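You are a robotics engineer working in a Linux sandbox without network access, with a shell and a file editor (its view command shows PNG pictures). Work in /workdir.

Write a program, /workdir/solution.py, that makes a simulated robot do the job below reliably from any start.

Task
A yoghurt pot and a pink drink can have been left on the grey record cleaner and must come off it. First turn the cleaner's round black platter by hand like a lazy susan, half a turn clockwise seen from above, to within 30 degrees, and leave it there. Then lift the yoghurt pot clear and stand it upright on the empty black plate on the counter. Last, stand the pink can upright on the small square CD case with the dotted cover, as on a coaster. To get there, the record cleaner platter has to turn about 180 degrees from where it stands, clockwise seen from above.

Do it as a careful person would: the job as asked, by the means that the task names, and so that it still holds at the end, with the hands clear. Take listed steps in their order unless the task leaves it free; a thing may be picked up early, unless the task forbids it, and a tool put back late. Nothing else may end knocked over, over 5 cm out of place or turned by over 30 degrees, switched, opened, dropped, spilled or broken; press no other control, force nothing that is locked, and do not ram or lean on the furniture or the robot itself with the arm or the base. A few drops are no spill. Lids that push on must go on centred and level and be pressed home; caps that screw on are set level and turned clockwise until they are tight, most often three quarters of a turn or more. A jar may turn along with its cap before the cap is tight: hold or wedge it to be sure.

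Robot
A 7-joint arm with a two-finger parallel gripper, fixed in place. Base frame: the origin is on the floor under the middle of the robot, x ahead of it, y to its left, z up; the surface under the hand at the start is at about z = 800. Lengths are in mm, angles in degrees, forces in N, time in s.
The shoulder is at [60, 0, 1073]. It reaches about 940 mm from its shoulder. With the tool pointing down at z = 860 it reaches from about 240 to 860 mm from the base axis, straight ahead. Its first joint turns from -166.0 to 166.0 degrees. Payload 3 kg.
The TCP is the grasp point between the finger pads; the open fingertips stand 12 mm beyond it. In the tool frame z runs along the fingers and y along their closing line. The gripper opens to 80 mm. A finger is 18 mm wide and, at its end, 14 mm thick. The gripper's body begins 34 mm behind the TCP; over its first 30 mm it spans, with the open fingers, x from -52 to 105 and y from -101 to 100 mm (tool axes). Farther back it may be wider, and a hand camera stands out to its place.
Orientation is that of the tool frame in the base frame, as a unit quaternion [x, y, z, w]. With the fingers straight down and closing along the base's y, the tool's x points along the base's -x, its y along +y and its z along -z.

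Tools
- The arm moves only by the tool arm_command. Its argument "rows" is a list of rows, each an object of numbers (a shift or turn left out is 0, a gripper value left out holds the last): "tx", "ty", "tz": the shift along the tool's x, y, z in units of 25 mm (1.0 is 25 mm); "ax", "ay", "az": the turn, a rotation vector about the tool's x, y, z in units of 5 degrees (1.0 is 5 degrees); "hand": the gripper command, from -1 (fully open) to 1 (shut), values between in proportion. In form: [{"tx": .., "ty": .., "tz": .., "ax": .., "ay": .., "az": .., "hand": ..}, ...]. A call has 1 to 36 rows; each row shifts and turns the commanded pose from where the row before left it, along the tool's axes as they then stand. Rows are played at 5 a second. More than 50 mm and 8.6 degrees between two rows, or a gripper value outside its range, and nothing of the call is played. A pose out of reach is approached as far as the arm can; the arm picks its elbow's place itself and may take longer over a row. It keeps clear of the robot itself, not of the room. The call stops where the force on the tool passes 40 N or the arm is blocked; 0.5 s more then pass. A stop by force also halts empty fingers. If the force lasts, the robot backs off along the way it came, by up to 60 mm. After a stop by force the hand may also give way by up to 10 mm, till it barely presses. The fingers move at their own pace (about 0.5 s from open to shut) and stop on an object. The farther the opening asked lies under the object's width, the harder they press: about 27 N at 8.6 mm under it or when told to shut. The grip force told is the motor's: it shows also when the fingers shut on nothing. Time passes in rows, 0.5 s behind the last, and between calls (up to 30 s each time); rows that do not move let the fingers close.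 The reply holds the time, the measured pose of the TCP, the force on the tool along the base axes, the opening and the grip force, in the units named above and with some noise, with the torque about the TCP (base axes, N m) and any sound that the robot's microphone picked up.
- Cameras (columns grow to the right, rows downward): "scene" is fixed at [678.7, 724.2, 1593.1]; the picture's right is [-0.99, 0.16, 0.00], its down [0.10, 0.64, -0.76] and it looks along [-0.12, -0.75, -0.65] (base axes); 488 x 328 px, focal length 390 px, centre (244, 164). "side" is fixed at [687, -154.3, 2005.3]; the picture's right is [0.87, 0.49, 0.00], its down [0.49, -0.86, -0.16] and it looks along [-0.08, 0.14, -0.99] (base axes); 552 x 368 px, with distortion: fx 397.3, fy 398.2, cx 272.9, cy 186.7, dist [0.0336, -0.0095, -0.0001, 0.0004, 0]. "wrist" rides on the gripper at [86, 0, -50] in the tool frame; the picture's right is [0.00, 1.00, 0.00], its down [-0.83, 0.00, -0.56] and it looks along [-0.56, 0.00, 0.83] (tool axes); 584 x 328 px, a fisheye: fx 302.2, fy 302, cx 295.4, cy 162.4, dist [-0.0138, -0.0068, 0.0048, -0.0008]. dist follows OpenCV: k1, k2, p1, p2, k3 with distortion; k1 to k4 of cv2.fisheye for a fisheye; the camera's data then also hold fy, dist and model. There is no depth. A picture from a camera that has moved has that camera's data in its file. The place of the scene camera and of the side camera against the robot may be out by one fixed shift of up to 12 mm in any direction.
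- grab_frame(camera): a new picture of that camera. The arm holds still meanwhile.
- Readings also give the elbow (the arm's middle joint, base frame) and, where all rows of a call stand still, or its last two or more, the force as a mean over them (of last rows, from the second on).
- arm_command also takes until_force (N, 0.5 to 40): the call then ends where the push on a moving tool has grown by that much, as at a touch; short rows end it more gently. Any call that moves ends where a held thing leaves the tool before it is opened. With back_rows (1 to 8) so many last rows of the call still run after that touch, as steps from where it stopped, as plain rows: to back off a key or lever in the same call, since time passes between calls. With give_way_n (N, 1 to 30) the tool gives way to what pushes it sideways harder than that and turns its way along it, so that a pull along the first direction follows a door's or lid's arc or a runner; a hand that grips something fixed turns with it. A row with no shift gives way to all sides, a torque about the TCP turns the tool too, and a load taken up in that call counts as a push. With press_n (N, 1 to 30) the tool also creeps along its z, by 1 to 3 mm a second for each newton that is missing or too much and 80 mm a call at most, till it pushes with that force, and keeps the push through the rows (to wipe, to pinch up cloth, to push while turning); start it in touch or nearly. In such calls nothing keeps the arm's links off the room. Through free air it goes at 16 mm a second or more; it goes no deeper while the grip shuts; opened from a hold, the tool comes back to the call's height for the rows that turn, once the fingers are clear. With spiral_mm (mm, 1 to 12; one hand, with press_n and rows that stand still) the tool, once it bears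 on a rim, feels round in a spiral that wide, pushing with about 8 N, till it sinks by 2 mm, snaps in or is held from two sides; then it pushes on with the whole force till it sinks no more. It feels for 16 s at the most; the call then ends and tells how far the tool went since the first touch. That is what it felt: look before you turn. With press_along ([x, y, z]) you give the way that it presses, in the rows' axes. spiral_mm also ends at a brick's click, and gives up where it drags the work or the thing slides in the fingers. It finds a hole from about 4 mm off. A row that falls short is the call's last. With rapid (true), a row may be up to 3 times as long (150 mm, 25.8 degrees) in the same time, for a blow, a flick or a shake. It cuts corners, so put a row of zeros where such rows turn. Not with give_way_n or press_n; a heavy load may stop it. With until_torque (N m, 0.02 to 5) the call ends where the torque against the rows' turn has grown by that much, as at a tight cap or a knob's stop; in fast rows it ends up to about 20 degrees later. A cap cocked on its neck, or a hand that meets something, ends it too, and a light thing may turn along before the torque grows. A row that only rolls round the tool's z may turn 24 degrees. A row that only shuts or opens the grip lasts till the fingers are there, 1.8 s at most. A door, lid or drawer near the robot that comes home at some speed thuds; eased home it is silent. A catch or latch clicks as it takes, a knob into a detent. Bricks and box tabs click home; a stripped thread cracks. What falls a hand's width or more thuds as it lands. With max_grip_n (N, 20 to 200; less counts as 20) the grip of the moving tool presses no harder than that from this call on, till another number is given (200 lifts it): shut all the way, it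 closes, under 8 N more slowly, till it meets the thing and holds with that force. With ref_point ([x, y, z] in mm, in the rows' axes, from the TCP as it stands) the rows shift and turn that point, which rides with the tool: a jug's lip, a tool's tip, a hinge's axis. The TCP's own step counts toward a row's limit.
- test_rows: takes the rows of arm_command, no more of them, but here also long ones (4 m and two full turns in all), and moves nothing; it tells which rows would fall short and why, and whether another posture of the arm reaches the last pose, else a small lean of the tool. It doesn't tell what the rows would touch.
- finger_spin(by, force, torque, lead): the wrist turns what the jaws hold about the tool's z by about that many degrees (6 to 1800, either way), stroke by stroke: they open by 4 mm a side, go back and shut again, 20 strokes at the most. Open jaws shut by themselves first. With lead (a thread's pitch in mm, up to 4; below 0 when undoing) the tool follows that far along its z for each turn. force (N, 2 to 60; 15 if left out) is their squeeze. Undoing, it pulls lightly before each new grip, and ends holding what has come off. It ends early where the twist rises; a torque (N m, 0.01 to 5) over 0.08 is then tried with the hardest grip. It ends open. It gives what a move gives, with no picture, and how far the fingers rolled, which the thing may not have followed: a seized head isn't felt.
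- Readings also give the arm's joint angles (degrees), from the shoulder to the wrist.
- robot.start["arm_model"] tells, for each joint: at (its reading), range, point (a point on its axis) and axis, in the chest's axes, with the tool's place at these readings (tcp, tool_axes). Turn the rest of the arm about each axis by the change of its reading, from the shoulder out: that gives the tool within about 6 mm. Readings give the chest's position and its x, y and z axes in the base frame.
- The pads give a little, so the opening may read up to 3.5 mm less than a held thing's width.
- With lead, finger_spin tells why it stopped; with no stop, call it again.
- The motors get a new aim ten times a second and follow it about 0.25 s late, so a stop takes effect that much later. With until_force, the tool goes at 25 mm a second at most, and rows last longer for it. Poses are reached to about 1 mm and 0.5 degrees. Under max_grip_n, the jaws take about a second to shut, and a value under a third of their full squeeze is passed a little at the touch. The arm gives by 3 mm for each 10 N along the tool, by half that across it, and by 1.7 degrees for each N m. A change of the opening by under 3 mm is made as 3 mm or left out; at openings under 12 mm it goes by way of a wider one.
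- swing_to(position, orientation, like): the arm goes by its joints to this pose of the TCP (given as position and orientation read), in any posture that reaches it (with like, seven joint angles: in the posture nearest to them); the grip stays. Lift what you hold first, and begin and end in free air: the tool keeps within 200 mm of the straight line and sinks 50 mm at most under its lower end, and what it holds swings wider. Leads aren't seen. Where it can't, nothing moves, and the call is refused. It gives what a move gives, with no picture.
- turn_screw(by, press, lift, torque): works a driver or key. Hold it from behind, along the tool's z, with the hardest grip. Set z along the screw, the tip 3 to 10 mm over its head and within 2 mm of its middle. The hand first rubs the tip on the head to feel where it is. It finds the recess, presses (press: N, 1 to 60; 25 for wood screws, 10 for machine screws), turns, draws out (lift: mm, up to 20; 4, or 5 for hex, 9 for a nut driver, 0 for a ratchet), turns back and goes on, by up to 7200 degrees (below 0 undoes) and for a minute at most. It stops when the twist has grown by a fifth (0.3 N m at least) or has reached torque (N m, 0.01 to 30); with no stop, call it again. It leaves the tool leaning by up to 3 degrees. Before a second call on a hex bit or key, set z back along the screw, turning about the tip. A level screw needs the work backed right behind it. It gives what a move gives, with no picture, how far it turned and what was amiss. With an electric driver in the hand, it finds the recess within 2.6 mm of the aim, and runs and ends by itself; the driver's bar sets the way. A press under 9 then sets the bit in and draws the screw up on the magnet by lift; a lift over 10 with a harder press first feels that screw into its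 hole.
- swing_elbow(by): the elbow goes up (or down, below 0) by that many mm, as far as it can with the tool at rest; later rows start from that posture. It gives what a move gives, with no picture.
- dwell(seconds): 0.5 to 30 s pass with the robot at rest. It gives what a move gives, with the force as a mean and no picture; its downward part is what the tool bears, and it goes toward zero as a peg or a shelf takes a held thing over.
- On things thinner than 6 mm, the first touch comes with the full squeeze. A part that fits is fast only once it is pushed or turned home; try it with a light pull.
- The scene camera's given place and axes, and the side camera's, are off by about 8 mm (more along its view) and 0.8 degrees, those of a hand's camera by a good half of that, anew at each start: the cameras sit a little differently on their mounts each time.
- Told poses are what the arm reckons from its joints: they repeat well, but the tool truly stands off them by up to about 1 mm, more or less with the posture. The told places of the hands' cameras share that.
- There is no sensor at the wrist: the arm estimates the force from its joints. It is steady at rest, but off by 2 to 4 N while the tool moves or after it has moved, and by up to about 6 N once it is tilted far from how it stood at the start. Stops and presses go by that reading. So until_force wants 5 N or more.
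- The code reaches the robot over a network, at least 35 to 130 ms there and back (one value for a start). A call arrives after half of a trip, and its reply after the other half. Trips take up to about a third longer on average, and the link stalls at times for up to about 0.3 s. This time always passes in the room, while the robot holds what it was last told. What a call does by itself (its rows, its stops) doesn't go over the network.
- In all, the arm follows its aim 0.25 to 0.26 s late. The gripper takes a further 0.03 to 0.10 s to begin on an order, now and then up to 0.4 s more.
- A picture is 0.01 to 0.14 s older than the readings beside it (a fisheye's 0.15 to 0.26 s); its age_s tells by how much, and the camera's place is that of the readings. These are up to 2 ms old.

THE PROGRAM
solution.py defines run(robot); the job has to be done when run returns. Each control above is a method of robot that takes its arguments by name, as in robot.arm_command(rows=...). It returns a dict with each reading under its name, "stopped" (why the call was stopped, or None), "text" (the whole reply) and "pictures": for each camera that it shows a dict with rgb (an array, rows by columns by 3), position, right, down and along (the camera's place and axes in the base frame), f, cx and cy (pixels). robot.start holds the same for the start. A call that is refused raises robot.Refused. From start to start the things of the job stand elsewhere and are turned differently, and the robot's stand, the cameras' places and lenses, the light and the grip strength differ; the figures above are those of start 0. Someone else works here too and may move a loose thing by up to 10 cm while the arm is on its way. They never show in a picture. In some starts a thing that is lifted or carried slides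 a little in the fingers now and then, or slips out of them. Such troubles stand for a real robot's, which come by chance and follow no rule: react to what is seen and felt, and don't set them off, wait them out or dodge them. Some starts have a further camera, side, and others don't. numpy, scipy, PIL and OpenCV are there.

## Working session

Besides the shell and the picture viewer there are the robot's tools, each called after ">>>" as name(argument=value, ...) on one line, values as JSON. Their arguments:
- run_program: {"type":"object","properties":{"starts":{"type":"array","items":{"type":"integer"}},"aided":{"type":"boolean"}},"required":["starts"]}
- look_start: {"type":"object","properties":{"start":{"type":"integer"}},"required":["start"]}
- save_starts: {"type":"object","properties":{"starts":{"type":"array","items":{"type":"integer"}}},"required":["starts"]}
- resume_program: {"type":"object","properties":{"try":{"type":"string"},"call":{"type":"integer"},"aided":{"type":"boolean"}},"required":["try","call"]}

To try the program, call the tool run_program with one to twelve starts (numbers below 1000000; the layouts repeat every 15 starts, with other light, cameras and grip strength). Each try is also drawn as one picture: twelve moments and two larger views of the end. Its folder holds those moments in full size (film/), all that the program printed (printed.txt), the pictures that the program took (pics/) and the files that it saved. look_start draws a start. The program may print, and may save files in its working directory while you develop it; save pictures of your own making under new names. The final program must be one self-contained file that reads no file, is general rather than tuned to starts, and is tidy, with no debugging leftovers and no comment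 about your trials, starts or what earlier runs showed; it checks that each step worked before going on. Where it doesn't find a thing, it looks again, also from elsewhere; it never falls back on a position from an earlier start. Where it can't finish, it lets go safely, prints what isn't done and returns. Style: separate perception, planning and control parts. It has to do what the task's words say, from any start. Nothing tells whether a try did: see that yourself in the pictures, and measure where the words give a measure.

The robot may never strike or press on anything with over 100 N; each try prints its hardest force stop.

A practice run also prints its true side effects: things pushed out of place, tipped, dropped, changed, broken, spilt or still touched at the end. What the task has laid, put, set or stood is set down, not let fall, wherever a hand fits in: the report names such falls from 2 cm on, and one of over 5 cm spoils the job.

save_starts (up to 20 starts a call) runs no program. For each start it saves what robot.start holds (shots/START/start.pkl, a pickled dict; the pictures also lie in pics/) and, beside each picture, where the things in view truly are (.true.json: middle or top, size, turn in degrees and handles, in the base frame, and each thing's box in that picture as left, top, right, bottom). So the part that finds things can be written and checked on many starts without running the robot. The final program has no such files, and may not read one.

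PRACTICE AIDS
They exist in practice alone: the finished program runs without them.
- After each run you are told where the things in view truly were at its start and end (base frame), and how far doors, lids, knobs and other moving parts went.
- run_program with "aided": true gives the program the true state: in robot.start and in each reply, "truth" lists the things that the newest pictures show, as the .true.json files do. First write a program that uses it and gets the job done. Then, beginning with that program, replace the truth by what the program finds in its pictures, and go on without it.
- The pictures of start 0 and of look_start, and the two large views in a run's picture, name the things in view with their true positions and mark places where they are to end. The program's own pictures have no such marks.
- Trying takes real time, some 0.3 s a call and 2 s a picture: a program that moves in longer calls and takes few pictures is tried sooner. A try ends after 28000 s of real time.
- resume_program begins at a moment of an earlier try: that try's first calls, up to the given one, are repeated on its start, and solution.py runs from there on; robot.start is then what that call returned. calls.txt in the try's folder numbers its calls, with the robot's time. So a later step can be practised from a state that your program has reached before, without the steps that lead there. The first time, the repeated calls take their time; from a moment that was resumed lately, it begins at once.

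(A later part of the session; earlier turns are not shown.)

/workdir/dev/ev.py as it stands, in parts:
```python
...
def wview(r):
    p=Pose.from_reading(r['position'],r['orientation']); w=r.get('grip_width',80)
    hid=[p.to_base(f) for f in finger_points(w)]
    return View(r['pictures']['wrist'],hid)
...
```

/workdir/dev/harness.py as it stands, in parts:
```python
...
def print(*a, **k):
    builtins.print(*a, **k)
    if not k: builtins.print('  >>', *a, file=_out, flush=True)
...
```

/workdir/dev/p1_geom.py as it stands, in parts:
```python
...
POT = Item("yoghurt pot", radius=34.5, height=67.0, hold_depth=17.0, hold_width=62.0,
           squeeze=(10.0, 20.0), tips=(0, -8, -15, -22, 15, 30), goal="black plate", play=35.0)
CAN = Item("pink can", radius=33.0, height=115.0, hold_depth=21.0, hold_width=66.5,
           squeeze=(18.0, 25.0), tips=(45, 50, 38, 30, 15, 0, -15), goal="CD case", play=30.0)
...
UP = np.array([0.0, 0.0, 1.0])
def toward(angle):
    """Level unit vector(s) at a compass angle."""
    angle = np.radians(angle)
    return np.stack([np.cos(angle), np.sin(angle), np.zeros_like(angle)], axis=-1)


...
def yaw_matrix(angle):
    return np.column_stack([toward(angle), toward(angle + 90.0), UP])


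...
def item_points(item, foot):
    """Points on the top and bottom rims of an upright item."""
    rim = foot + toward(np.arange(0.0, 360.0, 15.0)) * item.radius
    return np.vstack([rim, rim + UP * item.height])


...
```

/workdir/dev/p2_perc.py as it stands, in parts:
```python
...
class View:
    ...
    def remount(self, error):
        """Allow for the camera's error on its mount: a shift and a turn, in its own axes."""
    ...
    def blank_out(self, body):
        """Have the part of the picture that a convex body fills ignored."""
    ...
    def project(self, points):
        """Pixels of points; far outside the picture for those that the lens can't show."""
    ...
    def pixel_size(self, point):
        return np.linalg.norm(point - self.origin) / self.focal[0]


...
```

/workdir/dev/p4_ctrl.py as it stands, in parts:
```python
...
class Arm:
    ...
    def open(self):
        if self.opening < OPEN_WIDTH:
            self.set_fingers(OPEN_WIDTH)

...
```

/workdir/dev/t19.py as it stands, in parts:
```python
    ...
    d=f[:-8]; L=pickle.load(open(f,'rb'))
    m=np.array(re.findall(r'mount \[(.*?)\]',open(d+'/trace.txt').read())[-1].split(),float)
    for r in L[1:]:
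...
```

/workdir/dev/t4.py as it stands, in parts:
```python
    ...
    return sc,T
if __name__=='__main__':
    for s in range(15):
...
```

```bash
cd /workdir; cat dev/p5_job.py; cat dev/harness.py dev/perturb.py dev/ev.py build.sh
```

```text
# ----------------------------------------------------------------------------------------------
# The job
# ----------------------------------------------------------------------------------------------

HALF_TURN, TURN_PLAY = 180.0, 22.0
NEARBY = 140.0              # how far from its last place a thing is looked for first
UNMOVED = 8.0               # a thing that is seen within this of its last place hasn't been moved
HOVER = 25.0                # a held item is lifted and lowered slowly over this height
SIDES = ((-90, 14), (-180, 34), (60, 14), (0, 0))       # roll and tip of the hand for a look


class Job:
    """The steps of the job; each raises Setback where it doesn't work out."""

    def __init__(self, robot):
        self.arm = Arm(robot)
        self.reach = self.arm.reach
        self.eyes = Eyes(robot, self.arm)
        self.scene = Scene()
        self.hold = None
        self.taken_from = None
        self.turned = 0.0
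        self.placed = {POT: False, CAN: False}

    def left_to_do(self):
        turned = abs(HALF_TURN - self.turned) <= TURN_PLAY
        steps = [] if turned else ["turn the platter half a turn clockwise"]
        return steps + [f"stand the {item.name} on the {item.goal}"
                        for item, placed in self.placed.items() if not placed]

    # Getting about

    def go(self, end):
        """Bring the hand to a pose, or as near over it as is clear."""
        self.note_empty_hand()
        self.arm.right_elbow()
        way = plan_travel(self.reach, self.arm.pose, end, self.scene.obstacles(), self.hold)
        if way is None:
            raise Setback("there is no clear way for the hand")
        self.arm.move(*way, precision=8.0 if self.hold else 3.0)

    def views_from(self, poses):
        """Views from these poses, one by one; those that the hand can't get to are left out."""
        for pose in poses:
            with reported():
                self.go(pose)
                yield self.eyes.look(self.hold)

    def views_of(self, target):
        """Views of a place from several sides, the handiest first."""
        sides = sorted(SIDES, key=lambda side: abs(side[0] - self.arm.roll))
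        return self.views_from(viewpoint(self.reach, target, *side, 360.0) for side in sides)

    def sweep(self, near):
        """Views of the whole counter from high up."""
        ahead = self.reach.bearing(near)
        return self.views_from(self.reach.pose(ahead + offset, 480.0, 1240.0, lean_out=-10)
                               for offset in (0, 40, -40, -75))

    def views_all_over(self, near):
        return itertools.chain(self.eyes.from_afar(), self.sweep(near))

    # Finding things

    def survey(self):
        """Find the cleaner, calibrate the hand's camera and find the two goals."""
        scene, views, here = self.scene, self.eyes.at_start(), self.arm.pose.position
        if not (scene.note_cleaner(views, self.reach.shoulder, 1000.0)
                or any(scene.note_cleaner([v], here, 700.0) for v in self.views_all_over(here))):
            raise Setback("the record cleaner was not found")
        views = self.calibrate(views[:1])
        pivot = scene.cleaner.pivot
        if not (scene.note_cleaner(views[1:], pivot, NEARBY)
                or any(scene.note_cleaner([v], pivot, NEARBY) for v in self.views_of(pivot))):
            raise Setback("the record cleaner was not found from close by")
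        for item, offset in ((POT, (-300, -100)), (CAN, (0, -500))):
            near = scene.cleaner.point(*offset, COUNTER_Z)
            if not scene.note_goal(item, views[1:], near, 330.0):
                self.find_goal(item, near)

    def calibrate(self, views):
        """Look over the cleaner and the counter till the views tell the camera's mount."""
        point = self.scene.cleaner.point
        rounds = [[(point(-280, -80, COUNTER_Z), 0, 12, 520),
                   (point(-60, 0, DECK_Z), -60, 8, 400),
                   (point(-120, 60, DECK_Z), -120, 18, 400),
                   (point(-100, -430, COUNTER_Z), -180, 34, 470),
                   (point(0, 0, PLATTER_Z), -180, 34, 360)],
                  [(point(-120, -160, DECK_Z), -180, 40, 330),
                   (point(-120, -160, DECK_Z), -90, 10, 330),
                   (point(-120, 0, DECK_Z), 0, 0, 380),
                   (point(0, 0, PLATTER_Z), -170, 30, 340)]]
        for stations in rounds:
            views = views + list(self.views_from(viewpoint(self.reach, *s) for s in stations))
            if self.eyes.calibrate(views):
                return views
        raise Setback("the hand's camera could not be calibrated")

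    def find_goal(self, item, near):
        """Look for an item's goal all over the counter."""
        if not any(self.scene.note_goal(item, [v], near, 600.0) for v in self.views_all_over(near)):
            raise Setback(f"the {item.goal} was not found")

    def find_item(self, item, near):
        """Look for a standing item about a place, then farther afield; returns the view of it."""
        for views, within in ((self.views_of(near), 1.5 * NEARBY), (self.sweep(near), 450.0)):
            for view in views:
                if self.scene.note_item(item, view, near, within):
                    return view
        raise Setback(f"the {item.name} was not found standing anywhere")

    def find_riders(self):
        """Look at the cleaner till both items are seen; returns the platter's riders."""
        scene, missing = self.scene, [POT, CAN]
        for view in self.views_of(scene.cleaner.pivot):
            scene.note_cleaner([view], scene.cleaner.pivot, NEARBY, unless_within=15.0)
            missing = [item for item in missing
                       if not scene.note_item(item, view, scene.cleaner.pivot, NEARBY)]
            if not missing:
                break
        for item in missing:
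            self.find_item(item, scene.cleaner.pivot)
        return scene.riders()

    # Turning the platter

    def turn_platter(self):
        """Stroke the platter round, measuring its turn by the things that ride on it."""
        self.arm.set_fingers(0.0)
        self.find_riders()
        for _ in range(12):
            rest = HALF_TURN - self.turned
            if abs(rest) <= 8:
                break
            stroke = (plan_stroke(self.reach, self.scene, rest, margin=14.0)
                      or plan_stroke(self.reach, self.scene, rest, margin=6.0))
            if stroke is None:
                break
            before, driven = self.scene.riders(), 0.0
            with reported():
                driven = self.drag(stroke)
            self.turned += turn_between(before, self.find_riders(), driven)
        self.arm.open()
        if abs(HALF_TURN - self.turned) > TURN_PLAY:
            raise Setback(f"the platter has turned by {self.turned:.0f} degrees")

    def drag(self, stroke):
        """Press the fingertips on the platter and draw it along; returns the hand's turn."""
        first, pivot = stroke.poses[0], self.scene.cleaner.pivot
        self.go(first.shifted(UP * 200))
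        view = self.eyes.look()
        for item, foot in list(self.scene.feet.items()):
            self.scene.note_item(item, view, foot, NEARBY)
            if span(self.scene.feet[item] - foot) > 1.5 * UNMOVED:
                raise Setback(f"the {item.name} has been moved")
        self.arm.move(first.shifted(UP * HEADROOM), first.shifted(UP * 12))
        touched = self.arm.touch_down(first.shifted(-UP * 8), first.position[2])
        level = UP * (self.arm.pose.position[2] - first.position[2])
        if not touched or level[2] > 7:
            raise Setback("the fingers did not meet the platter")
        self.arm.play([pose.shifted(level) for pose in [first] + stroke.poses], press_n=8.0)
        driven = bearing(first.position - pivot) - bearing(self.arm.pose.position - pivot)
        with reported():
            self.arm.move(self.arm.pose.shifted(UP * 25), step=10.0, precision=12.0)
        return wrap(driven, stroke.turn / 2)

    # Moving an item

    def transfer(self, item):
        """Stand an item on its goal, and take it up again till it is seen well on it."""
        for attempt in range(10):
            with reported():
                if not self.hold:
                    self.pick(item)
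                    self.lift(mind_slide=item is CAN and attempt < 5)
                self.put()
            self.note_empty_hand()
            if not self.hold and self.is_placed(item):
                return
        raise Setback(f"the {item.name} could not be stood on the {item.goal}")

    def note_empty_hand(self):
        """If the held item has left the fingers, expect it under them."""
        if self.hold and not self.arm.holding:
            foot = self.hold.foot(self.arm.pose)
            self.scene.feet[self.hold.item] = at_height(foot, self.scene.level_at(foot))
            self.hold = None
            self.arm.open()

    def is_placed(self, item):
        """Look whether an item stands well on its goal."""
        scene, self.placed[item] = self.scene, False
        view = self.find_item(item, scene.feet[item])
        view.blank_out(item_points(item, scene.feet[item]))
        scene.note_goal(item, [view], scene.goals[item], NEARBY)
        self.placed[item] = scene.miss(item) <= item.play
        return self.placed[item]

    def pick(self, item):
        scene, foot = self.scene, self.scene.feet[item]
        grasp = plan_grasp(self.reach, item, foot, scene.goals[item], scene.obstacles(but=[item]))
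        if grasp is None:
            raise Setback(f"the {item.name} can't be reached")
        hold, roll = grasp
        pose = hold.pose(self.reach, foot, roll)
        back = -pose.axes[:, 2] * APPROACH
        self.go(pose.shifted(back + UP * 70))
        for _ in range(2):
            seen = scene.note_item(item, self.eyes.look(), foot, NEARBY)
            if not seen or span(scene.feet[item] - foot) > UNMOVED:
                raise Setback(f"the {item.name} is not where it was")
            pose = hold.pose(self.reach, scene.feet[item], roll)
            self.arm.move(pose.shifted(back))
        if self.arm.feel(pose, step=5.0, force=8.0):
            raise Setback(f"the fingers met something on the way to the {item.name}")
        if not self.arm.grasp(item):
            self.arm.open()
            raise Setback(f"the fingers did not get the {item.name}")
        self.hold, self.taken_from = hold, scene.feet.pop(item)

    def lift(self, mind_slide):
        """Raise the held item a little; a can that slides down is put back for a new grip."""
        pose = self.arm.pose
        before = self.eyes.held_can_depth() if mind_slide else None
        self.arm.move(pose.shifted(UP * HOVER), step=10.0, precision=8.0)
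        after = self.eyes.held_can_depth() if before else None
        if after and before - after > 3.0:
            self.set_down(pose)
            raise Setback(f"the {CAN.name} has slid in the fingers")

    def station(self, foot):
        """The hand's pose for standing the held item at foot."""
        _, pose = plan_set_down(self.reach, self.hold, foot, self.scene.obstacles(), self.arm.roll)
        if pose is None:
            raise Setback(f"there is no room for the hand to set the {self.hold.item.name} down")
        return pose

    def put(self):
        """Carry the held item to its goal, see that this is still there, and leave it on it."""
        scene, item = self.scene, self.hold.item
        goal = scene.goals[item]
        pose = self.station(goal)
        # A hand that leans camera up sees its goal past the item only from some way back.
        back = toward(pose.heading) * (100.0 if self.hold.tip > 20 else 0.0)
        self.go(pose.shifted(UP * 130 - back))
        if not scene.note_goal(item, [self.eyes.look(self.hold)], goal, NEARBY):
            self.find_goal(item, goal)
            raise Setback(f"the {item.goal} was not in sight")
        if span(scene.goals[item] - goal) > 3 * UNMOVED:
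            raise Setback(f"the {item.goal} has been moved")
        pose = self.station(scene.goals[item])
        self.arm.move(pose.shifted(UP * 55), pose.shifted(UP * HOVER), step=35.0)
        self.set_down(pose)

    def set_down(self, pose):
        """Lower the held item from just above a pose till it bears, and leave it there."""
        if not self.arm.holding:
            raise Setback(f"the {self.hold.item.name} has slipped out")
        if not self.arm.touch_down(pose.shifted(-UP * 6), pose.position[2]):
            raise Setback(f"the {self.hold.item.name} met nothing to stand on")
        self.release()

    def release(self):
        self.arm.open()
        self.note_empty_hand()
        pose = self.arm.pose
        self.arm.move(pose.shifted(-pose.axes[:, 2] * APPROACH), step=15.0)

    def withdraw(self):
        """End with empty hands, clear of everything; a held item goes back to where it was."""
        self.note_empty_hand()
        if self.hold:
            with reported():
                pose = self.station(self.taken_from)
                self.go(pose.shifted(UP * HOVER))
                self.set_down(pose)
        with reported():
            self.note_empty_hand()
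            if self.hold:
                pose = self.arm.pose
                self.arm.feel(pose.shifted(UP * (COUNTER_Z - 5.0 - self.hold.foot(pose)[2])))
                self.release()
            self.arm.open()
            self.go(self.arm.pose.with_height(max(self.arm.pose.position[2], 1150.0)))


@contextmanager
def reported():
    """Tell of a setback and carry on."""
    try:
        yield
    except Setback as setback:
        print(f"Setback: {setback}.")


def run(robot):
    job = Job(robot)
    with reported():
        job.survey()
        job.turn_platter()
        job.transfer(POT)
        job.transfer(CAN)
        if not job.is_placed(POT):
            job.transfer(POT)
    job.withdraw()
    if job.left_to_do():
        print(f"Not done: {'; '.join(job.left_to_do())}.")
    else:
        print(f"Done; the platter has turned by {job.turned:.0f} degrees.")


# ---- development harness ----
import pickle, traceback
_run, _best = run, best_sighting
_LOG, _T = [], {}
_NAMES = {'sight_pot': 'yoghurt pot', 'sight_can': 'drink can', 'sight_plate': 'side plate', 'sight_case': 'compact disc case', 'sight_cleaner': 'record cleaner platter'}
_out = open('trace.txt', 'w')
def _p(*a): print(*a, file=_out, flush=True)
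def _truth(rep):
    for t in rep.get('truth') or []:
        old = _T.get(t['name'])
        if old and t['name'] in _NAMES.values() and (np.abs(np.subtract(old['centre'], t['centre'])).max() > 2 or abs(old.get('tilt', 0) - t.get('tilt', 0)) > 2):
            _p('      TRUE', t['name'], old['centre'], '->', t['centre'], 'tilt', t.get('tilt'))
        if old and 'platter' in t['name'] and abs(old['now'] - t['now']) > .5: _p('      TRUE platter', t['now'])
        _T[t['name']] = t
def best_sighting(sight, views, near, within):
    ss = [sight(v, near, within) for v in views]; t = _T.get(_NAMES.get(sight.__name__))
    _p('   ', sight.__name__, ' | '.join(f"{s.belief:.2f} {np.round(s.position).tolist()}" + (f" err {np.round((s.position - t['centre'])[:2], 1).tolist()}" if t else '') for s in ss))
    return max((s for s in ss if s.belief >= 1), key=lambda s: s.belief, default=None)
class _Spy:
    def __init__(s, r):
        s.r, s.start, s.Refused, s.last, s.n = r, r.start, r.Refused, r.start, 0; _truth(r.start); _LOG.append(dict(r.start))
    def __getattr__(s, name):
        def call(**kw):
            rep = getattr(s.r, name)(**kw); s.n += 1
            if name == 'grab_frame':
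                _p(s.n, 'look', kw['camera']); _truth(rep)
                _LOG.append({**rep, **{k: s.last[k] for k in ('position', 'orientation', 'grip_width', 'time')}, 'call': s.n, 'known': dict(_T)})
            elif 'time' in rep:
                s.last = rep
                _p(s.n, name[:3], len(kw.get('rows', [])), {k: v for k, v in kw.items() if k != 'rows'} or '', 't', rep['time'], rep['position'], 'F', rep['force'], 'w', rep['grip_width'], 'gf', rep['grip_force'], 'q', np.round(rep['joint angles']).astype(int).tolist(), (rep['stopped'] or '').replace('the force on the tool changed by as much as was asked','TOUCH').split('; the commanded')[0][:150], [l for l in rep['text'].split('\n') if 'sound' in l or 'heard' in l] or '')
            return rep
        return call
_tb, _me = turn_between, mount_error
def turn_between(b, a, e):
    r = _tb(b, a, e); _p('    turn', round(e, 1), '->', round(r, 1)); return r
def mount_error(v):
    r = _me(v); _p('    mount', np.round(r[0], 2), r[1]); return r
_cd = can_depth
def can_depth(v, pads):
    r = _cd(v, pads); t = _T.get('drink can'); _p('    depth', r, 'true', t and round(t['centre'][2] + 57.5 - pads[2], 1)); return r
import builtins
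def print(*a, **k):
    builtins.print(*a, **k)
    if not k: builtins.print('  >>', *a, file=_out, flush=True)
def run(robot):
    try: _run(_Spy(robot))
    finally: pickle.dump(_LOG, open('log.pkl', 'wb'))

# ---- development: a wrong memory stands for a thing that has been moved ----
_rng, _once = np.random.default_rng(), set()
def _wrap_job(name, spoil):
    plain = getattr(Job, name)
    def spoiled(self, *a, **k):
        key = (name, self.hold.item.name if self.hold else getattr(a[0], 'name', '') if a else '')
        if key not in _once:
            _once.add(key)
            if _rng.random() < 0.7: spoil(self, *a)
        return plain(self, *a, **k)
    setattr(Job, name, spoiled)
def _shift(): return toward(_rng.uniform(0, 360)) * _rng.uniform(25, 100)
def _spoil_goal(self):
    by = _shift(); self.scene.goals[self.hold.item] = self.scene.goals[self.hold.item] + by; _p('  ## goal', np.round(by))
def _spoil_item(self, item):
    for _ in range(200):
        by = _shift(); new = self.scene.feet[item] + by
        if span(new - self.scene.cleaner.pivot) < 105 and all(span(new - f) > 75 for i, f in self.scene.feet.items() if i is not item):
            self.scene.feet[item] = new; _p('  ## item', item.name, np.round(by)); return
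_wrap_job('put', _spoil_goal); _wrap_job('pick', _spoil_item)
import sys,pickle,time,json,glob
exec(''.join(open(f'dev/{n}.py').read() for n in ('p0_head','p1_geom','p2_perc')))
def wview(r):
    p=Pose.from_reading(r['position'],r['orientation']); w=r.get('grip_width',80)
    hid=[p.to_base(f) for f in finger_points(w)]
    return View(r['pictures']['wrist'],hid)
def inview(v,P):
    u=v.project(np.array(P,float)); h,w=v.clear.shape
    return 0<u[0]<w-1 and 0<u[1]<h-1 and v.clear[int(u[1]),int(u[0])]>0
cd /workdir; cat dev/p0_head.py dev/p1_geom.py dev/p2_perc.py dev/p3_plan.py dev/p4_ctrl.py dev/p5_job.py > solution.py
[ "$1" = dev ] && cat dev/harness.py >> solution.py
[ "$2" = perturb ] && cat dev/perturb.py >> solution.py
python3 -c "import runpy; runpy.run_path('solution.py')"
```

```bash
cd /workdir; cut -c1-220 runs/019_start314/trace.txt | sed -n 1,400p | grep -n "TRUE\|>>\|##\|turn" | head -60; ls runs/019_start314 runs/019_start314/pics | head -60
```

```text
38:      TRUE platter 20.0
39:      TRUE yoghurt pot [403.0, 768.0, 966.0] -> [406.0, 744.0, 966.0] tilt 0
40:      TRUE drink can [326.0, 689.0, 989.0] -> [307.0, 697.0, 989.0] tilt 0
46:    turn 20.4 -> 20.3
57:      TRUE platter 128.1
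58:      TRUE yoghurt pot [406.0, 744.0, 966.0] -> [314.0, 685.0, 966.0] tilt 0
59:      TRUE drink can [307.0, 697.0, 989.0] -> [299.0, 794.0, 989.0] tilt 0
65:    turn 108.2 -> 107.9
82:      TRUE platter 178.6
83:      TRUE yoghurt pot [314.0, 685.0, 966.0] -> [274.0, 727.0, 966.0] tilt 0
84:      TRUE drink can [299.0, 794.0, 989.0] -> [349.0, 807.0, 989.0] tilt 0
90:    turn 51.1 -> 49.9
104:      TRUE yoghurt pot [274.0, 727.0, 966.0] -> [188.0, 360.0, 969.0] tilt 0
112:      TRUE yoghurt pot [188.0, 360.0, 969.0] -> [187.0, 361.0, 840.0] tilt 0
115:  ## item pink can [  0. -58.   0.]
121:  >> Setback: the pink can is not where it was.
138:  >> Setback: the arm was stopped (stopped in row 7: the held thing left the tool; the commanded pose is now the measured one).
142:      TRUE platter 177.6
150:      TRUE platter 76.2
151:      TRUE drink can [349.0, 806.0, 989.0] -> [268.0, 726.0, 989.0] tilt 0
156:  >> Setback: the pink can is not where it was.
159:      TRUE platter -5.2
160:      TRUE drink can [268.0, 726.0, 989.0] -> [350.0, 676.0, 989.0] tilt 0
176:  >> Setback: the arm was stopped (stopped in row 7: the held thing left the tool; the commanded pose is now the measured one).
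180:      TRUE platter -5.4
196:      TRUE drink can [349.0, 675.0, 990.0] -> [348.0, 676.0, 1015.0] tilt 0
200:      TRUE drink can [348.0, 676.0, 1015.0] -> [712.0, 197.0, 995.0] tilt 1
209:      TRUE drink can [712.0, 197.0, 995.0] -> [807.0, 225.0, 868.0] tilt 0
217:  >> Done; the platter has turned by 178 degrees.
runs/019_start314:
calls.txt
film
film.png
log.pkl
pics
printed.txt
solution.py
trace.txt

runs/019_start314/pics:
000_scene.json
000_scene.png
000_side.json
000_side.png
000_wrist.json
000_wrist.png
003_wrist.json
003_wrist.png
005_wrist.json
005_wrist.png
008_wrist.json
008_wrist.png
010_wrist.json
010_wrist.png
013_wrist.json
013_wrist.png
017_wrist.json
017_wrist.png
021_wrist.json
021_wrist.png
029_wrist.json
029_wrist.png
032_wrist.json
032_wrist.png
041_wrist.json
041_wrist.png
044_wrist.json
044_wrist.png
052_wrist.json
052_wrist.png
056_wrist.json
056_wrist.png
059_wrist.json
059_wrist.png
067_wrist.json
067_wrist.png
074_wrist.json
074_wrist.png
078_wrist.json
078_wrist.png
080_wrist.json
080_wrist.png
082_wrist.json
082_wrist.png
084_wrist.json
084_wrist.png
089_wrist.json
089_wrist.png
094_wrist.json
```

```bash
cd /workdir; python3 - <<'E'
import pickle
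L=pickle.load(open('runs/019_start314/log.pkl','rb'))
print(len(L))
for e in L[1:3]:
    print(e.keys())
    for t in e['truth']: print(t)
E
ls shots | head -50
```

```text
37
dict_keys(['stopped', 'text', 'taken', 'truth', 'pictures', 'position', 'orientation', 'grip_width', 'time', 'call', 'known'])
{'name': 'record cleaner platter', 'centre': [338.0, 748.0, 924.0], 'moves': 'turns', 'axis': [0.0, 0.0, -1.0], 'pivot': [338.0, 748.0, 932.0], 'now': -0.0, 'shut_open': [0.0, 360.0]}
{'name': 'yoghurt pot', 'centre': [403.0, 768.0, 966.0], 'size': [68.0, 68.0, 67.0], 'yaw': -68.0, 'tilt': 0, 'foot_top_z': [932.0, 999.0]}
{'name': 'side plate', 'centre': [187.0, 363.0, 810.0], 'size': [200.0, 197.0, 20.0], 'yaw': -142.0, 'tilt': 0, 'foot_top_z': [800.0, 820.0]}
{'name': 'drink can', 'centre': [326.0, 689.0, 989.0], 'size': [66.0, 66.0, 115.0], 'yaw': -42.0, 'tilt': 0, 'foot_top_z': [932.0, 1047.0]}
{'name': 'compact disc case', 'centre': [805.0, 225.0, 805.0], 'size': [142.0, 125.0, 10.0], 'yaw': -141.0, 'tilt': 0, 'foot_top_z': [800.0, 810.0]}
{'name': 'record cleaner fluid button', 'centre': [332.0, 516.0, 913.0], 'handles': [[332.0, 516.0, 916.0]], 'moves': 'slides', 'axis': [0.0, 0.0, -1.0], 'now': -0.0, 'shut_open': [0.0, 2.0]}
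{'name': 'record cleaner vacuum button', 'centre': [304.0, 544.0, 913.0], 'handles': [[304.0, 544.0, 916.0]], 'moves': 'slides', 'axis': [0.0, 0.0, -1.0], 'now': -0.0, 'shut_open': [0.0, 2.0]}
{'name': 'record cleaner turn button', 'centre': [361.0, 488.0, 913.0], 'handles': [[361.0, 488.0, 916.0]], 'moves': 'slides', 'axis': [0.0, 0.0, -1.0], 'now': -0.0, 'shut_open': [0.0, 2.0]}
{'name': 'record cleaner power button', 'centre': [389.0, 460.0, 913.0], 'handles': [[389.0, 460.0, 916.0]], 'moves': 'slides', 'axis': [0.0, 0.0, -1.0], 'now': -0.0, 'shut_open': [0.0, 2.0]}
dict_keys(['stopped', 'text', 'taken', 'truth', 'pictures', 'position', 'orientation', 'grip_width', 'time', 'call', 'known'])
{'name': 'record cleaner platter', 'centre': [338.0, 748.0, 924.0], 'moves': 'turns', 'axis': [0.0, 0.0, -1.0], 'pivot': [338.0, 748.0, 932.0], 'now': -0.0, 'shut_open': [0.0, 360.0]}
{'name': 'yoghurt pot', 'centre': [403.0, 768.0, 966.0], 'size': [68.0, 68.0, 67.0], 'yaw': -68.0, 'tilt': 0, 'foot_top_z': [932.0, 999.0]}
{'name': 'side plate', 'centre': [187.0, 363.0, 810.0], 'size': [200.0, 197.0, 20.0], 'yaw': -142.0, 'tilt': 0, 'foot_top_z': [800.0, 820.0]}
{'name': 'drink can', 'centre': [326.0, 689.0, 989.0], 'size': [66.0, 66.0, 115.0], 'yaw': -42.0, 'tilt': 0, 'foot_top_z': [932.0, 1047.0]}
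{'name': 'compact disc case', 'centre': [805.0, 225.0, 805.0], 'size': [142.0, 125.0, 10.0], 'yaw': -141.0, 'tilt': 0, 'foot_top_z': [800.0, 810.0]}
{'name': 'record cleaner velvet lips', 'centre': [471.0, 563.0, 935.0], 'moves': 'slides', 'axis': [0.0, 0.0, 1.0], 'now': -0.0, 'shut_open': [0.0, 4.0]}
{'name': 'record cleaner vacuum button', 'centre': [304.0, 544.0, 913.0], 'handles': [[304.0, 544.0, 916.0]], 'moves': 'slides', 'axis': [0.0, 0.0, -1.0], 'now': -0.0, 'shut_open': [0.0, 2.0]}
{'name': 'record cleaner suction arm', 'centre': [516.0, 608.0, 948.0], 'handles': [[470.0, 562.0, 973.0]], 'moves': 'turns', 'axis': [0.0, 0.0, -1.0], 'pivot': [576.0, 668.0, 940.0], 'now': 0.0, 'shut_open': [0.0, 50.0]}
{'name': 'record cleaner fluid button', 'centre': [332.0, 516.0, 913.0], 'handles': [[332.0, 516.0, 916.0]], 'moves': 'slides', 'axis': [0.0, 0.0, -1.0], 'now': -0.0, 'shut_open': [0.0, 2.0]}
{'name': 'record cleaner turn button', 'centre': [361.0, 488.0, 913.0], 'handles': [[361.0, 488.0, 916.0]], 'moves': 'slides', 'axis': [0.0, 0.0, -1.0], 'now': -0.0, 'shut_open': [0.0, 2.0]}
{'name': 'record cleaner power button', 'centre': [389.0, 460.0, 913.0], 'handles': [[389.0, 460.0, 916.0]], 'moves': 'slides', 'axis': [0.0, 0.0, -1.0], 'now': -0.0, 'shut_open': [0.0, 2.0]}
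{'name': 'record cleaner', 'centre': [361.0, 700.0, 867.0], 'size': [440.0, 370.0, 134.0], 'yaw': -45.0, 'tilt': 0, 'foot_top_z': [800.0, 934.0]}
{'name': 'record cleaner plug', 'centre': [586.0, 855.0, 940.0], 'size': [44.0, 46.0, 41.0], 'yaw': -45.0, 'tilt': 90, 'foot_top_z': [917.0, 963.0]}
0
1
10
11
12
13
14
15
16
17
18
19
2
3
4
5
6
7
8
9
```

```bash
cd /workdir; cut -c1-240 runs/019_start314/trace.txt | sed -n 112,200p
```

```text
      TRUE yoghurt pot [188.0, 360.0, 969.0] -> [187.0, 361.0, 840.0] tilt 0
    sight_pot 1.61 [188.0, 361.0, 806.0] err [0.6, 0.0]
    sight_plate 1.57 [187.0, 362.0, 806.0] err [0.3, -0.8]
  ## item pink can [  0. -58.   0.]
56 swi 0 {'by': 200.0} t 152.7 [149.6, 253.9, 1054.6] F [0.1, 0.9, 0.3] w 79.8 gf 0.1 q [79, -54, -8, 165, -7, 69, 7]  
57 arm 31  t 159.5 [333.0, 711.5, 1138.3] F [0.3, 1.5, -0.7] w 79.8 gf 0.1 q [96, 22, -29, 100, 26, 16, -198]  
58 look wrist
    sight_can -0.30 [354.0, 750.0, 932.0] err [4.6, -57.2]
    sight_can 2.03 [348.0, 807.0, 932.0] err [-0.8, -0.3]
  >> Setback: the pink can is not where it was.
59 arm 9  t 162.3 [333.5, 765.7, 1202.9] F [-0.5, 1.3, -0.2] w 79.8 gf 0.0 q [92, 34, -31, 67, 23, 49, -190]  
60 look wrist
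    sight_can 2.21 [348.0, 806.0, 932.0] err [-0.6, -0.6]
    sight_case 1.14 [806.0, 223.0, 810.0] err [0.9, -2.2]
61 arm 8  t 165.4 [334.6, 767.9, 1137.4] F [-0.3, 2.0, 1.6] w 79.8 gf 0.1 q [94, 32, -28, 85, 29, 23, -198]  
62 look wrist
    sight_can 1.96 [348.0, 806.0, 932.0] err [-0.9, -0.8]
63 arm 6  t 167.3 [334.5, 767.5, 1066.7] F [-0.8, 2.4, 0.5] w 79.8 gf 0.0 q [84, 34, -15, 90, 23, 13, -195]  
64 look wrist
    sight_can 2.23 [348.0, 806.0, 932.0] err [-0.6, -0.8]
65 arm 2  t 168.5 [334.5, 767.5, 1067.0] F [-0.3, 2.3, 0.7] w 79.8 gf 0.1 q [84, 34, -15, 90, 23, 13, -196]  
66 arm 12 {'until_force': 8.0} t 171.4 [347.8, 804.3, 1028.4] F [-0.6, 1.6, -0.1] w 79.8 gf 0.2 q [78, 44, -9, 78, 17, 14, -192]  
67 arm 4 {'max_grip_n': 25.0} t 173.2 [347.9, 804.2, 1028.0] F [-0.3, 1.8, 0.2] w 65.8 gf 20.2 q [78, 44, -9, 78, 17, 14, -192]  
68 look wrist
    depth 20.25 true 20.6
69 arm 7  t 176.1 [347.5, 804.6, 1052.8] F [-0.3, 2.5, 0.8] w 63.4 gf 0.0 q [78, 42, -10, 78, 16, 16, -190] stopped in row 7: the held thing left the tool 
  >> Setback: the arm was stopped (stopped in row 7: the held thing left the tool; the commanded pose is now the measured one).
70 arm 4 {'max_grip_n': 20.0} t 177.6 [347.4, 804.6, 1052.8] F [-0.4, 2.5, 0.9] w 80.0 gf 0.0 q [78, 42, -10, 78, 16, 16, -190]  
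71 arm 12  t 180.7 [334.2, 766.1, 1203.4] F [1.1, 2.4, -1.6] w 80.0 gf 0.2 q [81, 32, -15, 68, 10, 47, -185]  
72 look wrist
      TRUE platter 177.6
    sight_can 2.17 [348.0, 806.0, 932.0] err [-0.7, -0.3]
    sight_case 1.18 [805.0, 225.0, 810.0] err [-0.3, -0.3]
73 arm 8  t 184.0 [333.8, 767.1, 1137.1] F [0.1, 2.9, 1.6] w 80.0 gf 0.1 q [80, 29, -12, 86, 12, 20, -188]  
74 look wrist
    sight_can 2.06 [348.0, 805.0, 932.0] err [-0.8, -1.0]
75 arm 6  t 185.9 [334.8, 765.6, 1066.9] F [0.9, 2.9, 1.1] w 80.0 gf 0.0 q [80, 33, -10, 90, 16, 12, -191]  
76 look wrist
      TRUE platter 76.2
      TRUE drink can [349.0, 806.0, 989.0] -> [268.0, 726.0, 989.0] tilt 0
    sight_can -0.32 [326.0, 807.0, 932.0] err [57.5, 81.2]
    sight_can 0.12 [271.0, 746.0, 932.0] err [2.9, 19.6]
    sight_can 0.19 [257.0, 757.0, 910.0] err [-10.7, 31.1]
    sight_can 0.40 [254.0, 743.0, 805.0] err [-13.8, 16.6]
  >> Setback: the pink can is not where it was.
77 arm 12  t 189.9 [333.3, 764.2, 1202.5] F [-0.2, 2.2, -0.3] w 80.0 gf 0.0 q [81, 31, -15, 68, 11, 47, -185]  
78 look wrist
      TRUE platter -5.2
      TRUE drink can [268.0, 726.0, 989.0] -> [350.0, 676.0, 989.0] tilt 0
    sight_can -0.24 [362.0, 818.0, 932.0] err [12.1, 142.1]
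    sight_can 1.70 [349.0, 674.0, 932.0] err [-0.8, -1.8]
    sight_case 1.19 [806.0, 223.0, 810.0] err [0.7, -2.0]
79 arm 10  t 193.9 [333.7, 637.0, 1137.4] F [0.8, 2.3, 0.3] w 80.0 gf 0.0 q [82, 8, -15, 118, 8, 10, -186]  
80 look wrist
    sight_can 2.07 [350.0, 675.0, 932.0] err [-0.4, -1.1]
81 arm 6  t 195.8 [333.8, 637.2, 1066.7] F [0.4, 2.4, 1.1] w 80.0 gf 0.2 q [77, 14, -9, 121, 12, 1, -190]  
82 look wrist
    sight_can 1.98 [349.0, 675.0, 932.0] err [-1.4, -0.8]
83 arm 5  t 197.6 [332.3, 637.9, 1067.1] F [0.8, 1.5, -0.3] w 80.0 gf 0.1 q [76, 14, -8, 121, 13, 1, -191]  
84 arm 11 {'until_force': 8.0} t 200.4 [347.3, 673.7, 1027.7] F [-0.6, 0.9, -0.1] w 80.0 gf 0.1 q [70, 23, -2, 113, 9, -1, -188]  
85 arm 4 {'max_grip_n': 25.0} t 202.2 [347.3, 673.1, 1028.5] F [1.2, 1.5, -0.8] w 65.8 gf 20.9 q [71, 23, -3, 113, 9, -1, -187]  
86 look wrist
    depth 20.25 true 21.1
87 arm 7  t 204.8 [347.4, 673.5, 1053.4] F [0.5, 2.0, 0.2] w 63.4 gf 0.0 q [72, 20, -5, 113, 8, 2, -186] stopped in row 7: the held thing left the tool 
  >> Setback: the arm was stopped (stopped in row 7: the held thing left the tool; the commanded pose is now the measured one).
88 arm 4 {'max_grip_n': 20.0} t 206.8 [347.4, 673.5, 1053.3] F [0.4, 2.0, 0.2] w 80.0 gf 0.2 q [72, 20, -5, 113, 8, 2, -186]  
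89 arm 12  t 209.9 [330.7, 635.2, 1203.3] F [0.5, 2.1, -2.1] w 80.0 gf 0.0 q [73, 6, -6, 105, 0, 36, -180]  
90 look wrist
      TRUE platter -5.4
    sight_can 2.23 [349.0, 675.0, 932.0] err [-0.1, -0.2]
    sight_case 1.20 [805.0, 225.0, 810.0] err [-0.1, -0.5]
91 arm 8  t 213.0 [332.7, 637.1, 1137.3] F [-0.2, 2.4, 1.5] w 80.0 gf 0.0 q [72, 8, -5, 118, 3, 10, -182]  
92 look wrist
    sight_can 2.16 [349.0, 674.0, 932.0] err [-0.4, -0.6]
93 arm 6  t 215.0 [332.7, 637.1, 1066.8] F [-0.6, 2.5, 2.0] w 80.0 gf 0.0 q [72, 13, -5, 121, 8, 0, -187]  
94 look wrist
    sight_can 1.94 [348.0, 675.0, 932.0] err [-0.9, -0.0]
95 arm 2  t 216.1 [331.5, 637.1, 1067.1] F [0.1, 1.6, 0.3] w 80.0 gf 0.0 q [74, 13, -6, 121, 8, 1, -186]  
96 arm 12 {'until_force': 8.0} t 219.1 [347.4, 672.9, 1027.9] F [-0.4, 1.0, 1.4] w 80.0 gf 0.2 q [70, 23, -2, 114, 8, -2, -187]  
97 arm 4 {'max_grip_n': 25.0} t 220.9 [347.6, 672.8, 1028.0] F [-0.9, 0.7, 1.2] w 65.8 gf 20.8 q [70, 23, -2, 114, 8, -2, -187]  
98 look wrist
    depth 20.25 true 21.6
99 arm 7  t 223.6 [346.7, 673.8, 1053.1] F [1.5, 2.1, -4.9] w 65.8 gf 20.4 q [71, 20, -3, 113, 7, 2, -185]  
100 look wrist
      TRUE drink can [349.0, 675.0, 990.0] -> [348.0, 676.0, 1015.0] tilt 0
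    depth 20.25 true 21.5
101 arm 30  t 231.2 [709.6, 196.3, 1035.1] F [-0.5, 2.4, -3.6] w 65.0 gf 17.8 q [25, 15, -5, 124, 20, -3, -198]  
102 look wrist
      TRUE drink can [348.0, 676.0, 1015.0] -> [712.0, 197.0, 995.0] tilt 1
```

```bash
cd /workdir; cat > dev/t20.py <<'E'
import re
exec(open('dev/ev.py').read())
def load(run):
    L=pickle.load(open(run+'/log.pkl','rb'))
    m=re.findall(r'mount \[(.*?)\]',open(run+'/trace.txt').read())
    err=np.array(m[-1].split(),float)
    out=[]
    for e in L[1:]:
        if 'wrist' not in e['pictures']: continue
        T={t['name']:t for t in e['truth']}
        if 'record cleaner platter' not in T: continue
        v=wview(e).remount(err)
        K=e['known']
        for n,it in (('yoghurt pot',POT),('drink can',CAN)):
            if n in K: v.blank_out(item_points(it,np.array(K[n]['centre'])-UP*it.height/2))
        out.append((e['call'],v,T['record cleaner platter'],K))
    return out
def disc(v,pivot,angle,cell=0.6,half=150):
    t=np.arange(-half,half,cell)
    g=np.stack(np.meshgrid(t,-t,[0.]),-1)[:,:,0]
    P=g@yaw_matrix(-angle).T+pivot
    px=v.project(P).astype(np.float32)
    im=cv2.remap(v.rgb,px,None,cv2.INTER_LINEAR); ok=cv2.remap(v.clear,px,None,cv2.INTER_LINEAR)>.99
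    return im,ok
if __name__=='__main__':
    run=sys.argv[1]
    tiles=[]
    for call,v,p,K in load(run):
        pivot=np.array(p['pivot'])
        im,ok=disc(v,pivot,p['now'])
        if ok.mean()<0.5: continue
        g=np.log(im.mean(-1)+12)
        w=ok.astype(np.float32)
        hp=cv2.GaussianBlur(g,(0,0),1.5)-cv2.GaussianBlur(g*w,(0,0),15)/(cv2.GaussianBlur(w,(0,0),15)+1e-6)
        t=np.clip(128+hp*900,0,255).astype(np.uint8)*ok
        t=cv2.cvtColor(t.astype(np.uint8),cv2.COLOR_GRAY2BGR)
        cv2.putText(t,f"{call} a{p['now']:.0f} px{v.pixel_size(pivot):.2f}",(5,20),0,.7,(0,0,255),2)
        tiles.append(t)
    tiles=tiles[:12]
    while len(tiles)%4: tiles.append(np.zeros_like(tiles[0]))
    cv2.imwrite('v/disc.png',np.vstack([np.hstack(tiles[i:i+4]) for i in range(0,len(tiles),4)]))
E
python3 dev/t20.py runs/019_start314
```

```text
(no output)
```

View /workdir/v/disc.png

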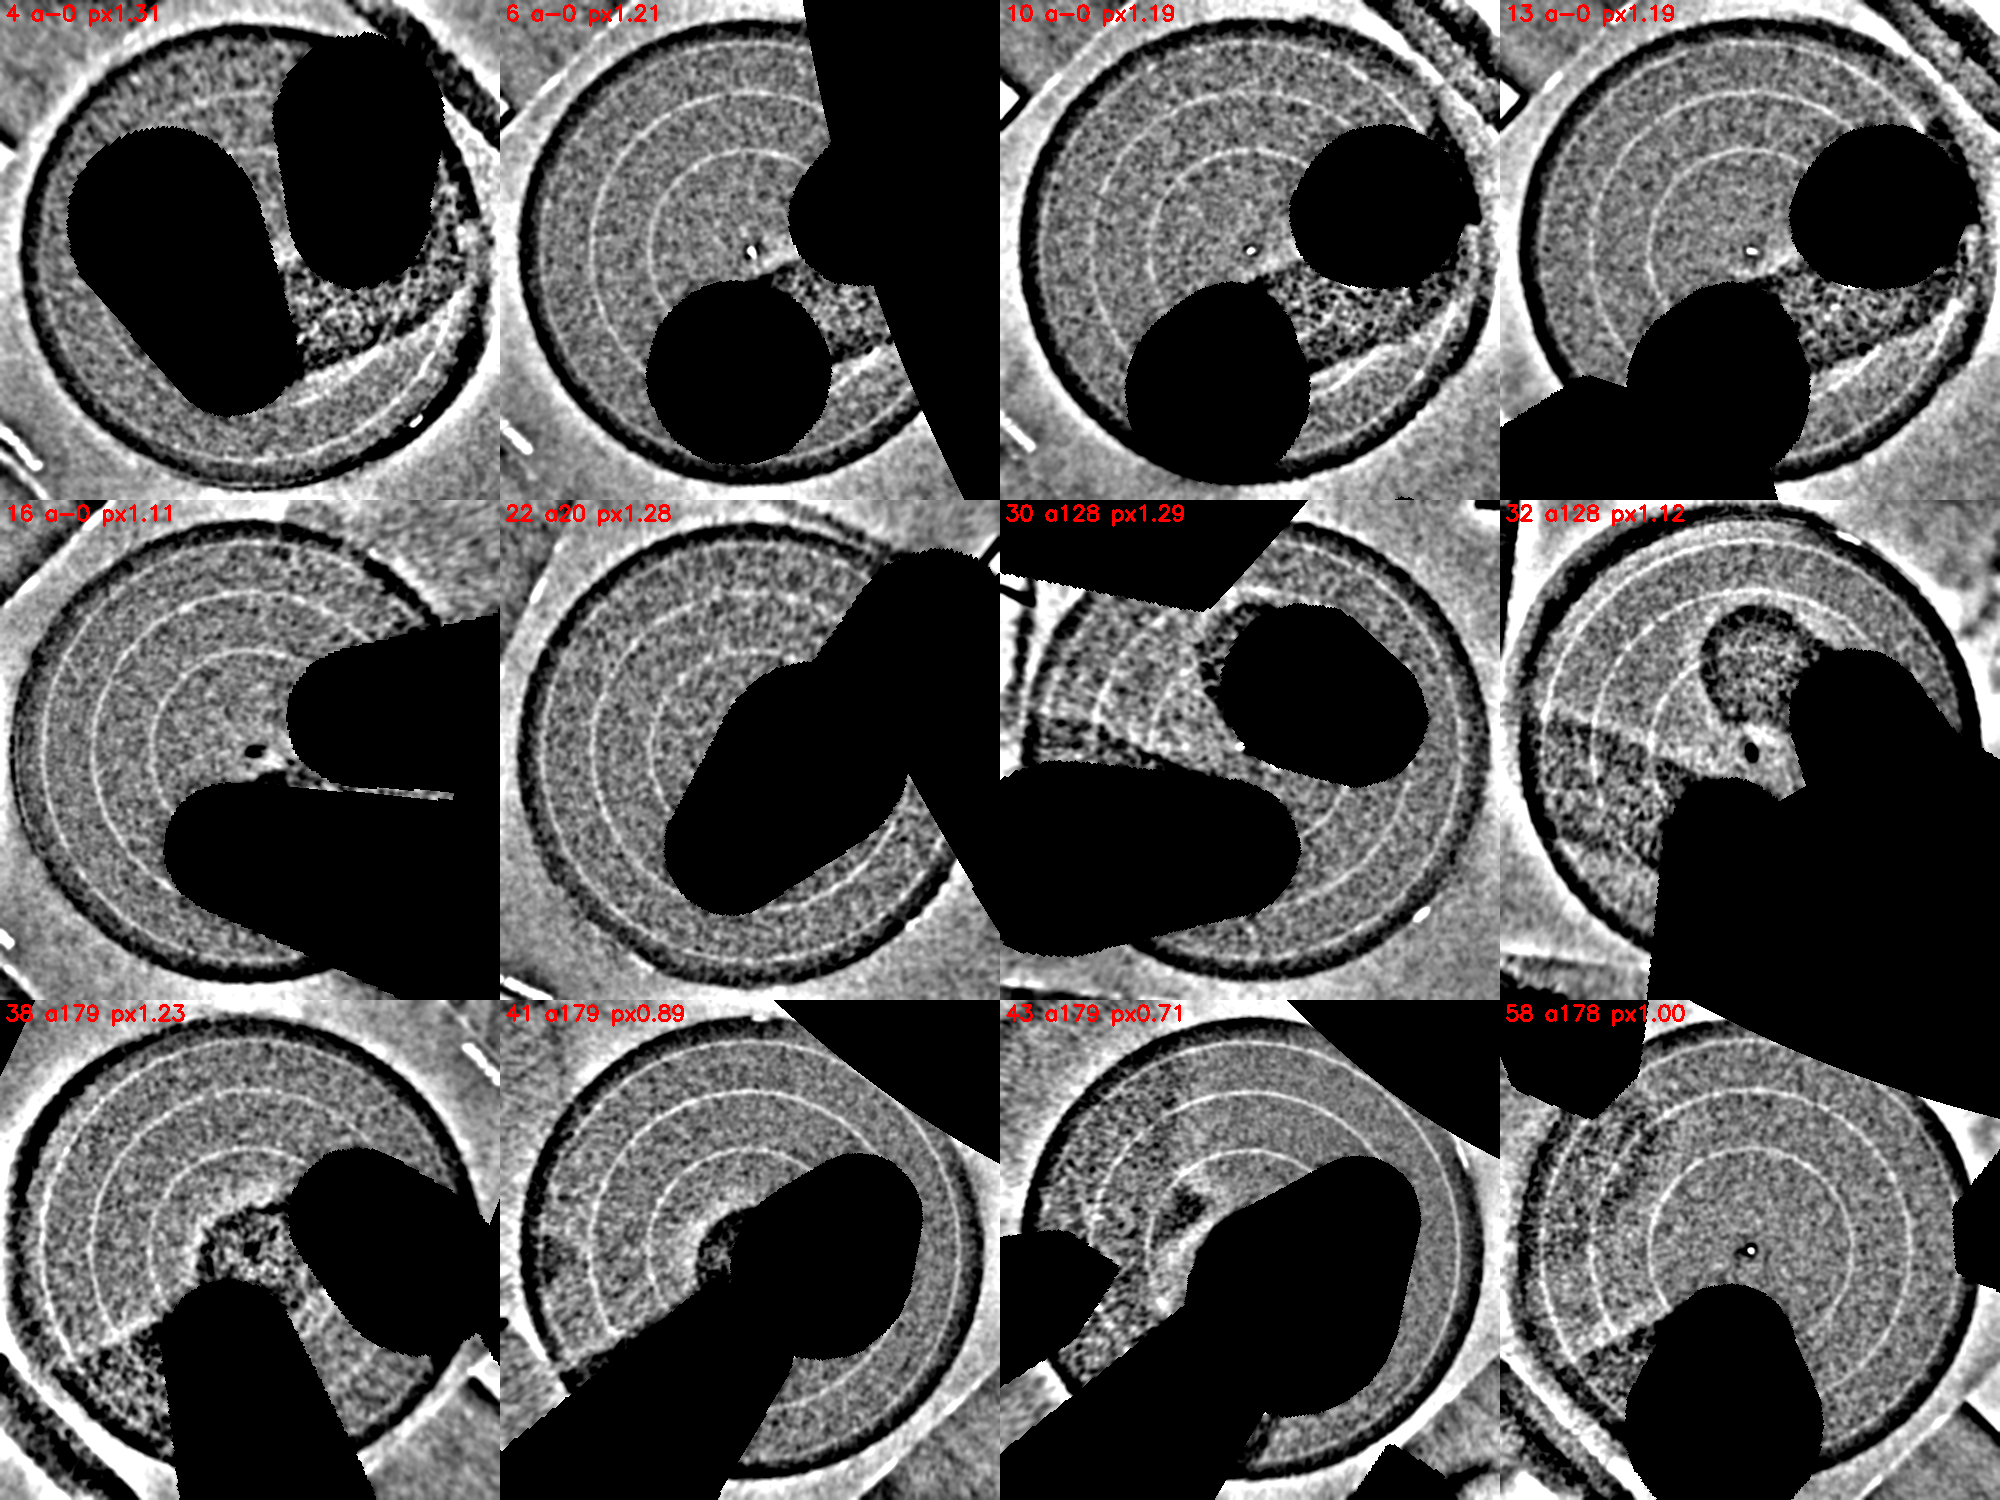

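```bash
cd /workdir; cat > dev/t21.py <<'E'
exec(open('dev/t20.py').read().split("if __name__")[0])
# unwrap the rim's side and the outer band of the top, in the platter's frame (angle from cleaner yaw)
run=sys.argv[1]
rows=[]
for call,v,p,K in load(run)[:int(sys.argv[2]) if len(sys.argv)>2 else 30]:
    pivot=np.array(p['pivot'])
    yaw=K['record cleaner']['yaw']+90 if 'record cleaner' in K else 45
    a=np.arange(-180,180,0.2)
    prof=[(r,0) for r in np.arange(128,140,.6)]+[(140,d) for d in np.arange(0,24,.6)]
    d=toward(a+yaw-p['now'])
    P=np.array([pivot+d*r-UP*z for r,z in prof])
    px=v.project(P).astype(np.float32)
    im=cv2.remap(v.rgb,px,None,cv2.INTER_LINEAR); ok=cv2.remap(v.clear,px,None,cv2.INTER_LINEAR)>.99
    facing=((v.origin-(pivot+d*140))*d).sum(-1)>0
    ok[20:]&=facing
    t=(np.clip((im/255)**.6*255,0,255)*ok[...,None]).astype(np.uint8)[...,::-1].copy()
    cv2.putText(t,f"{call} a{p['now']:.0f}",(5,20),0,.6,(0,0,255),2)
    rows.append(t); rows.append(np.full((2,t.shape[1],3),(255,0,0),np.uint8))
cv2.imwrite('v/rim.png',np.vstack(rows))
E
python3 dev/t21.py runs/019_start314 22
```

```text
(no output)
```

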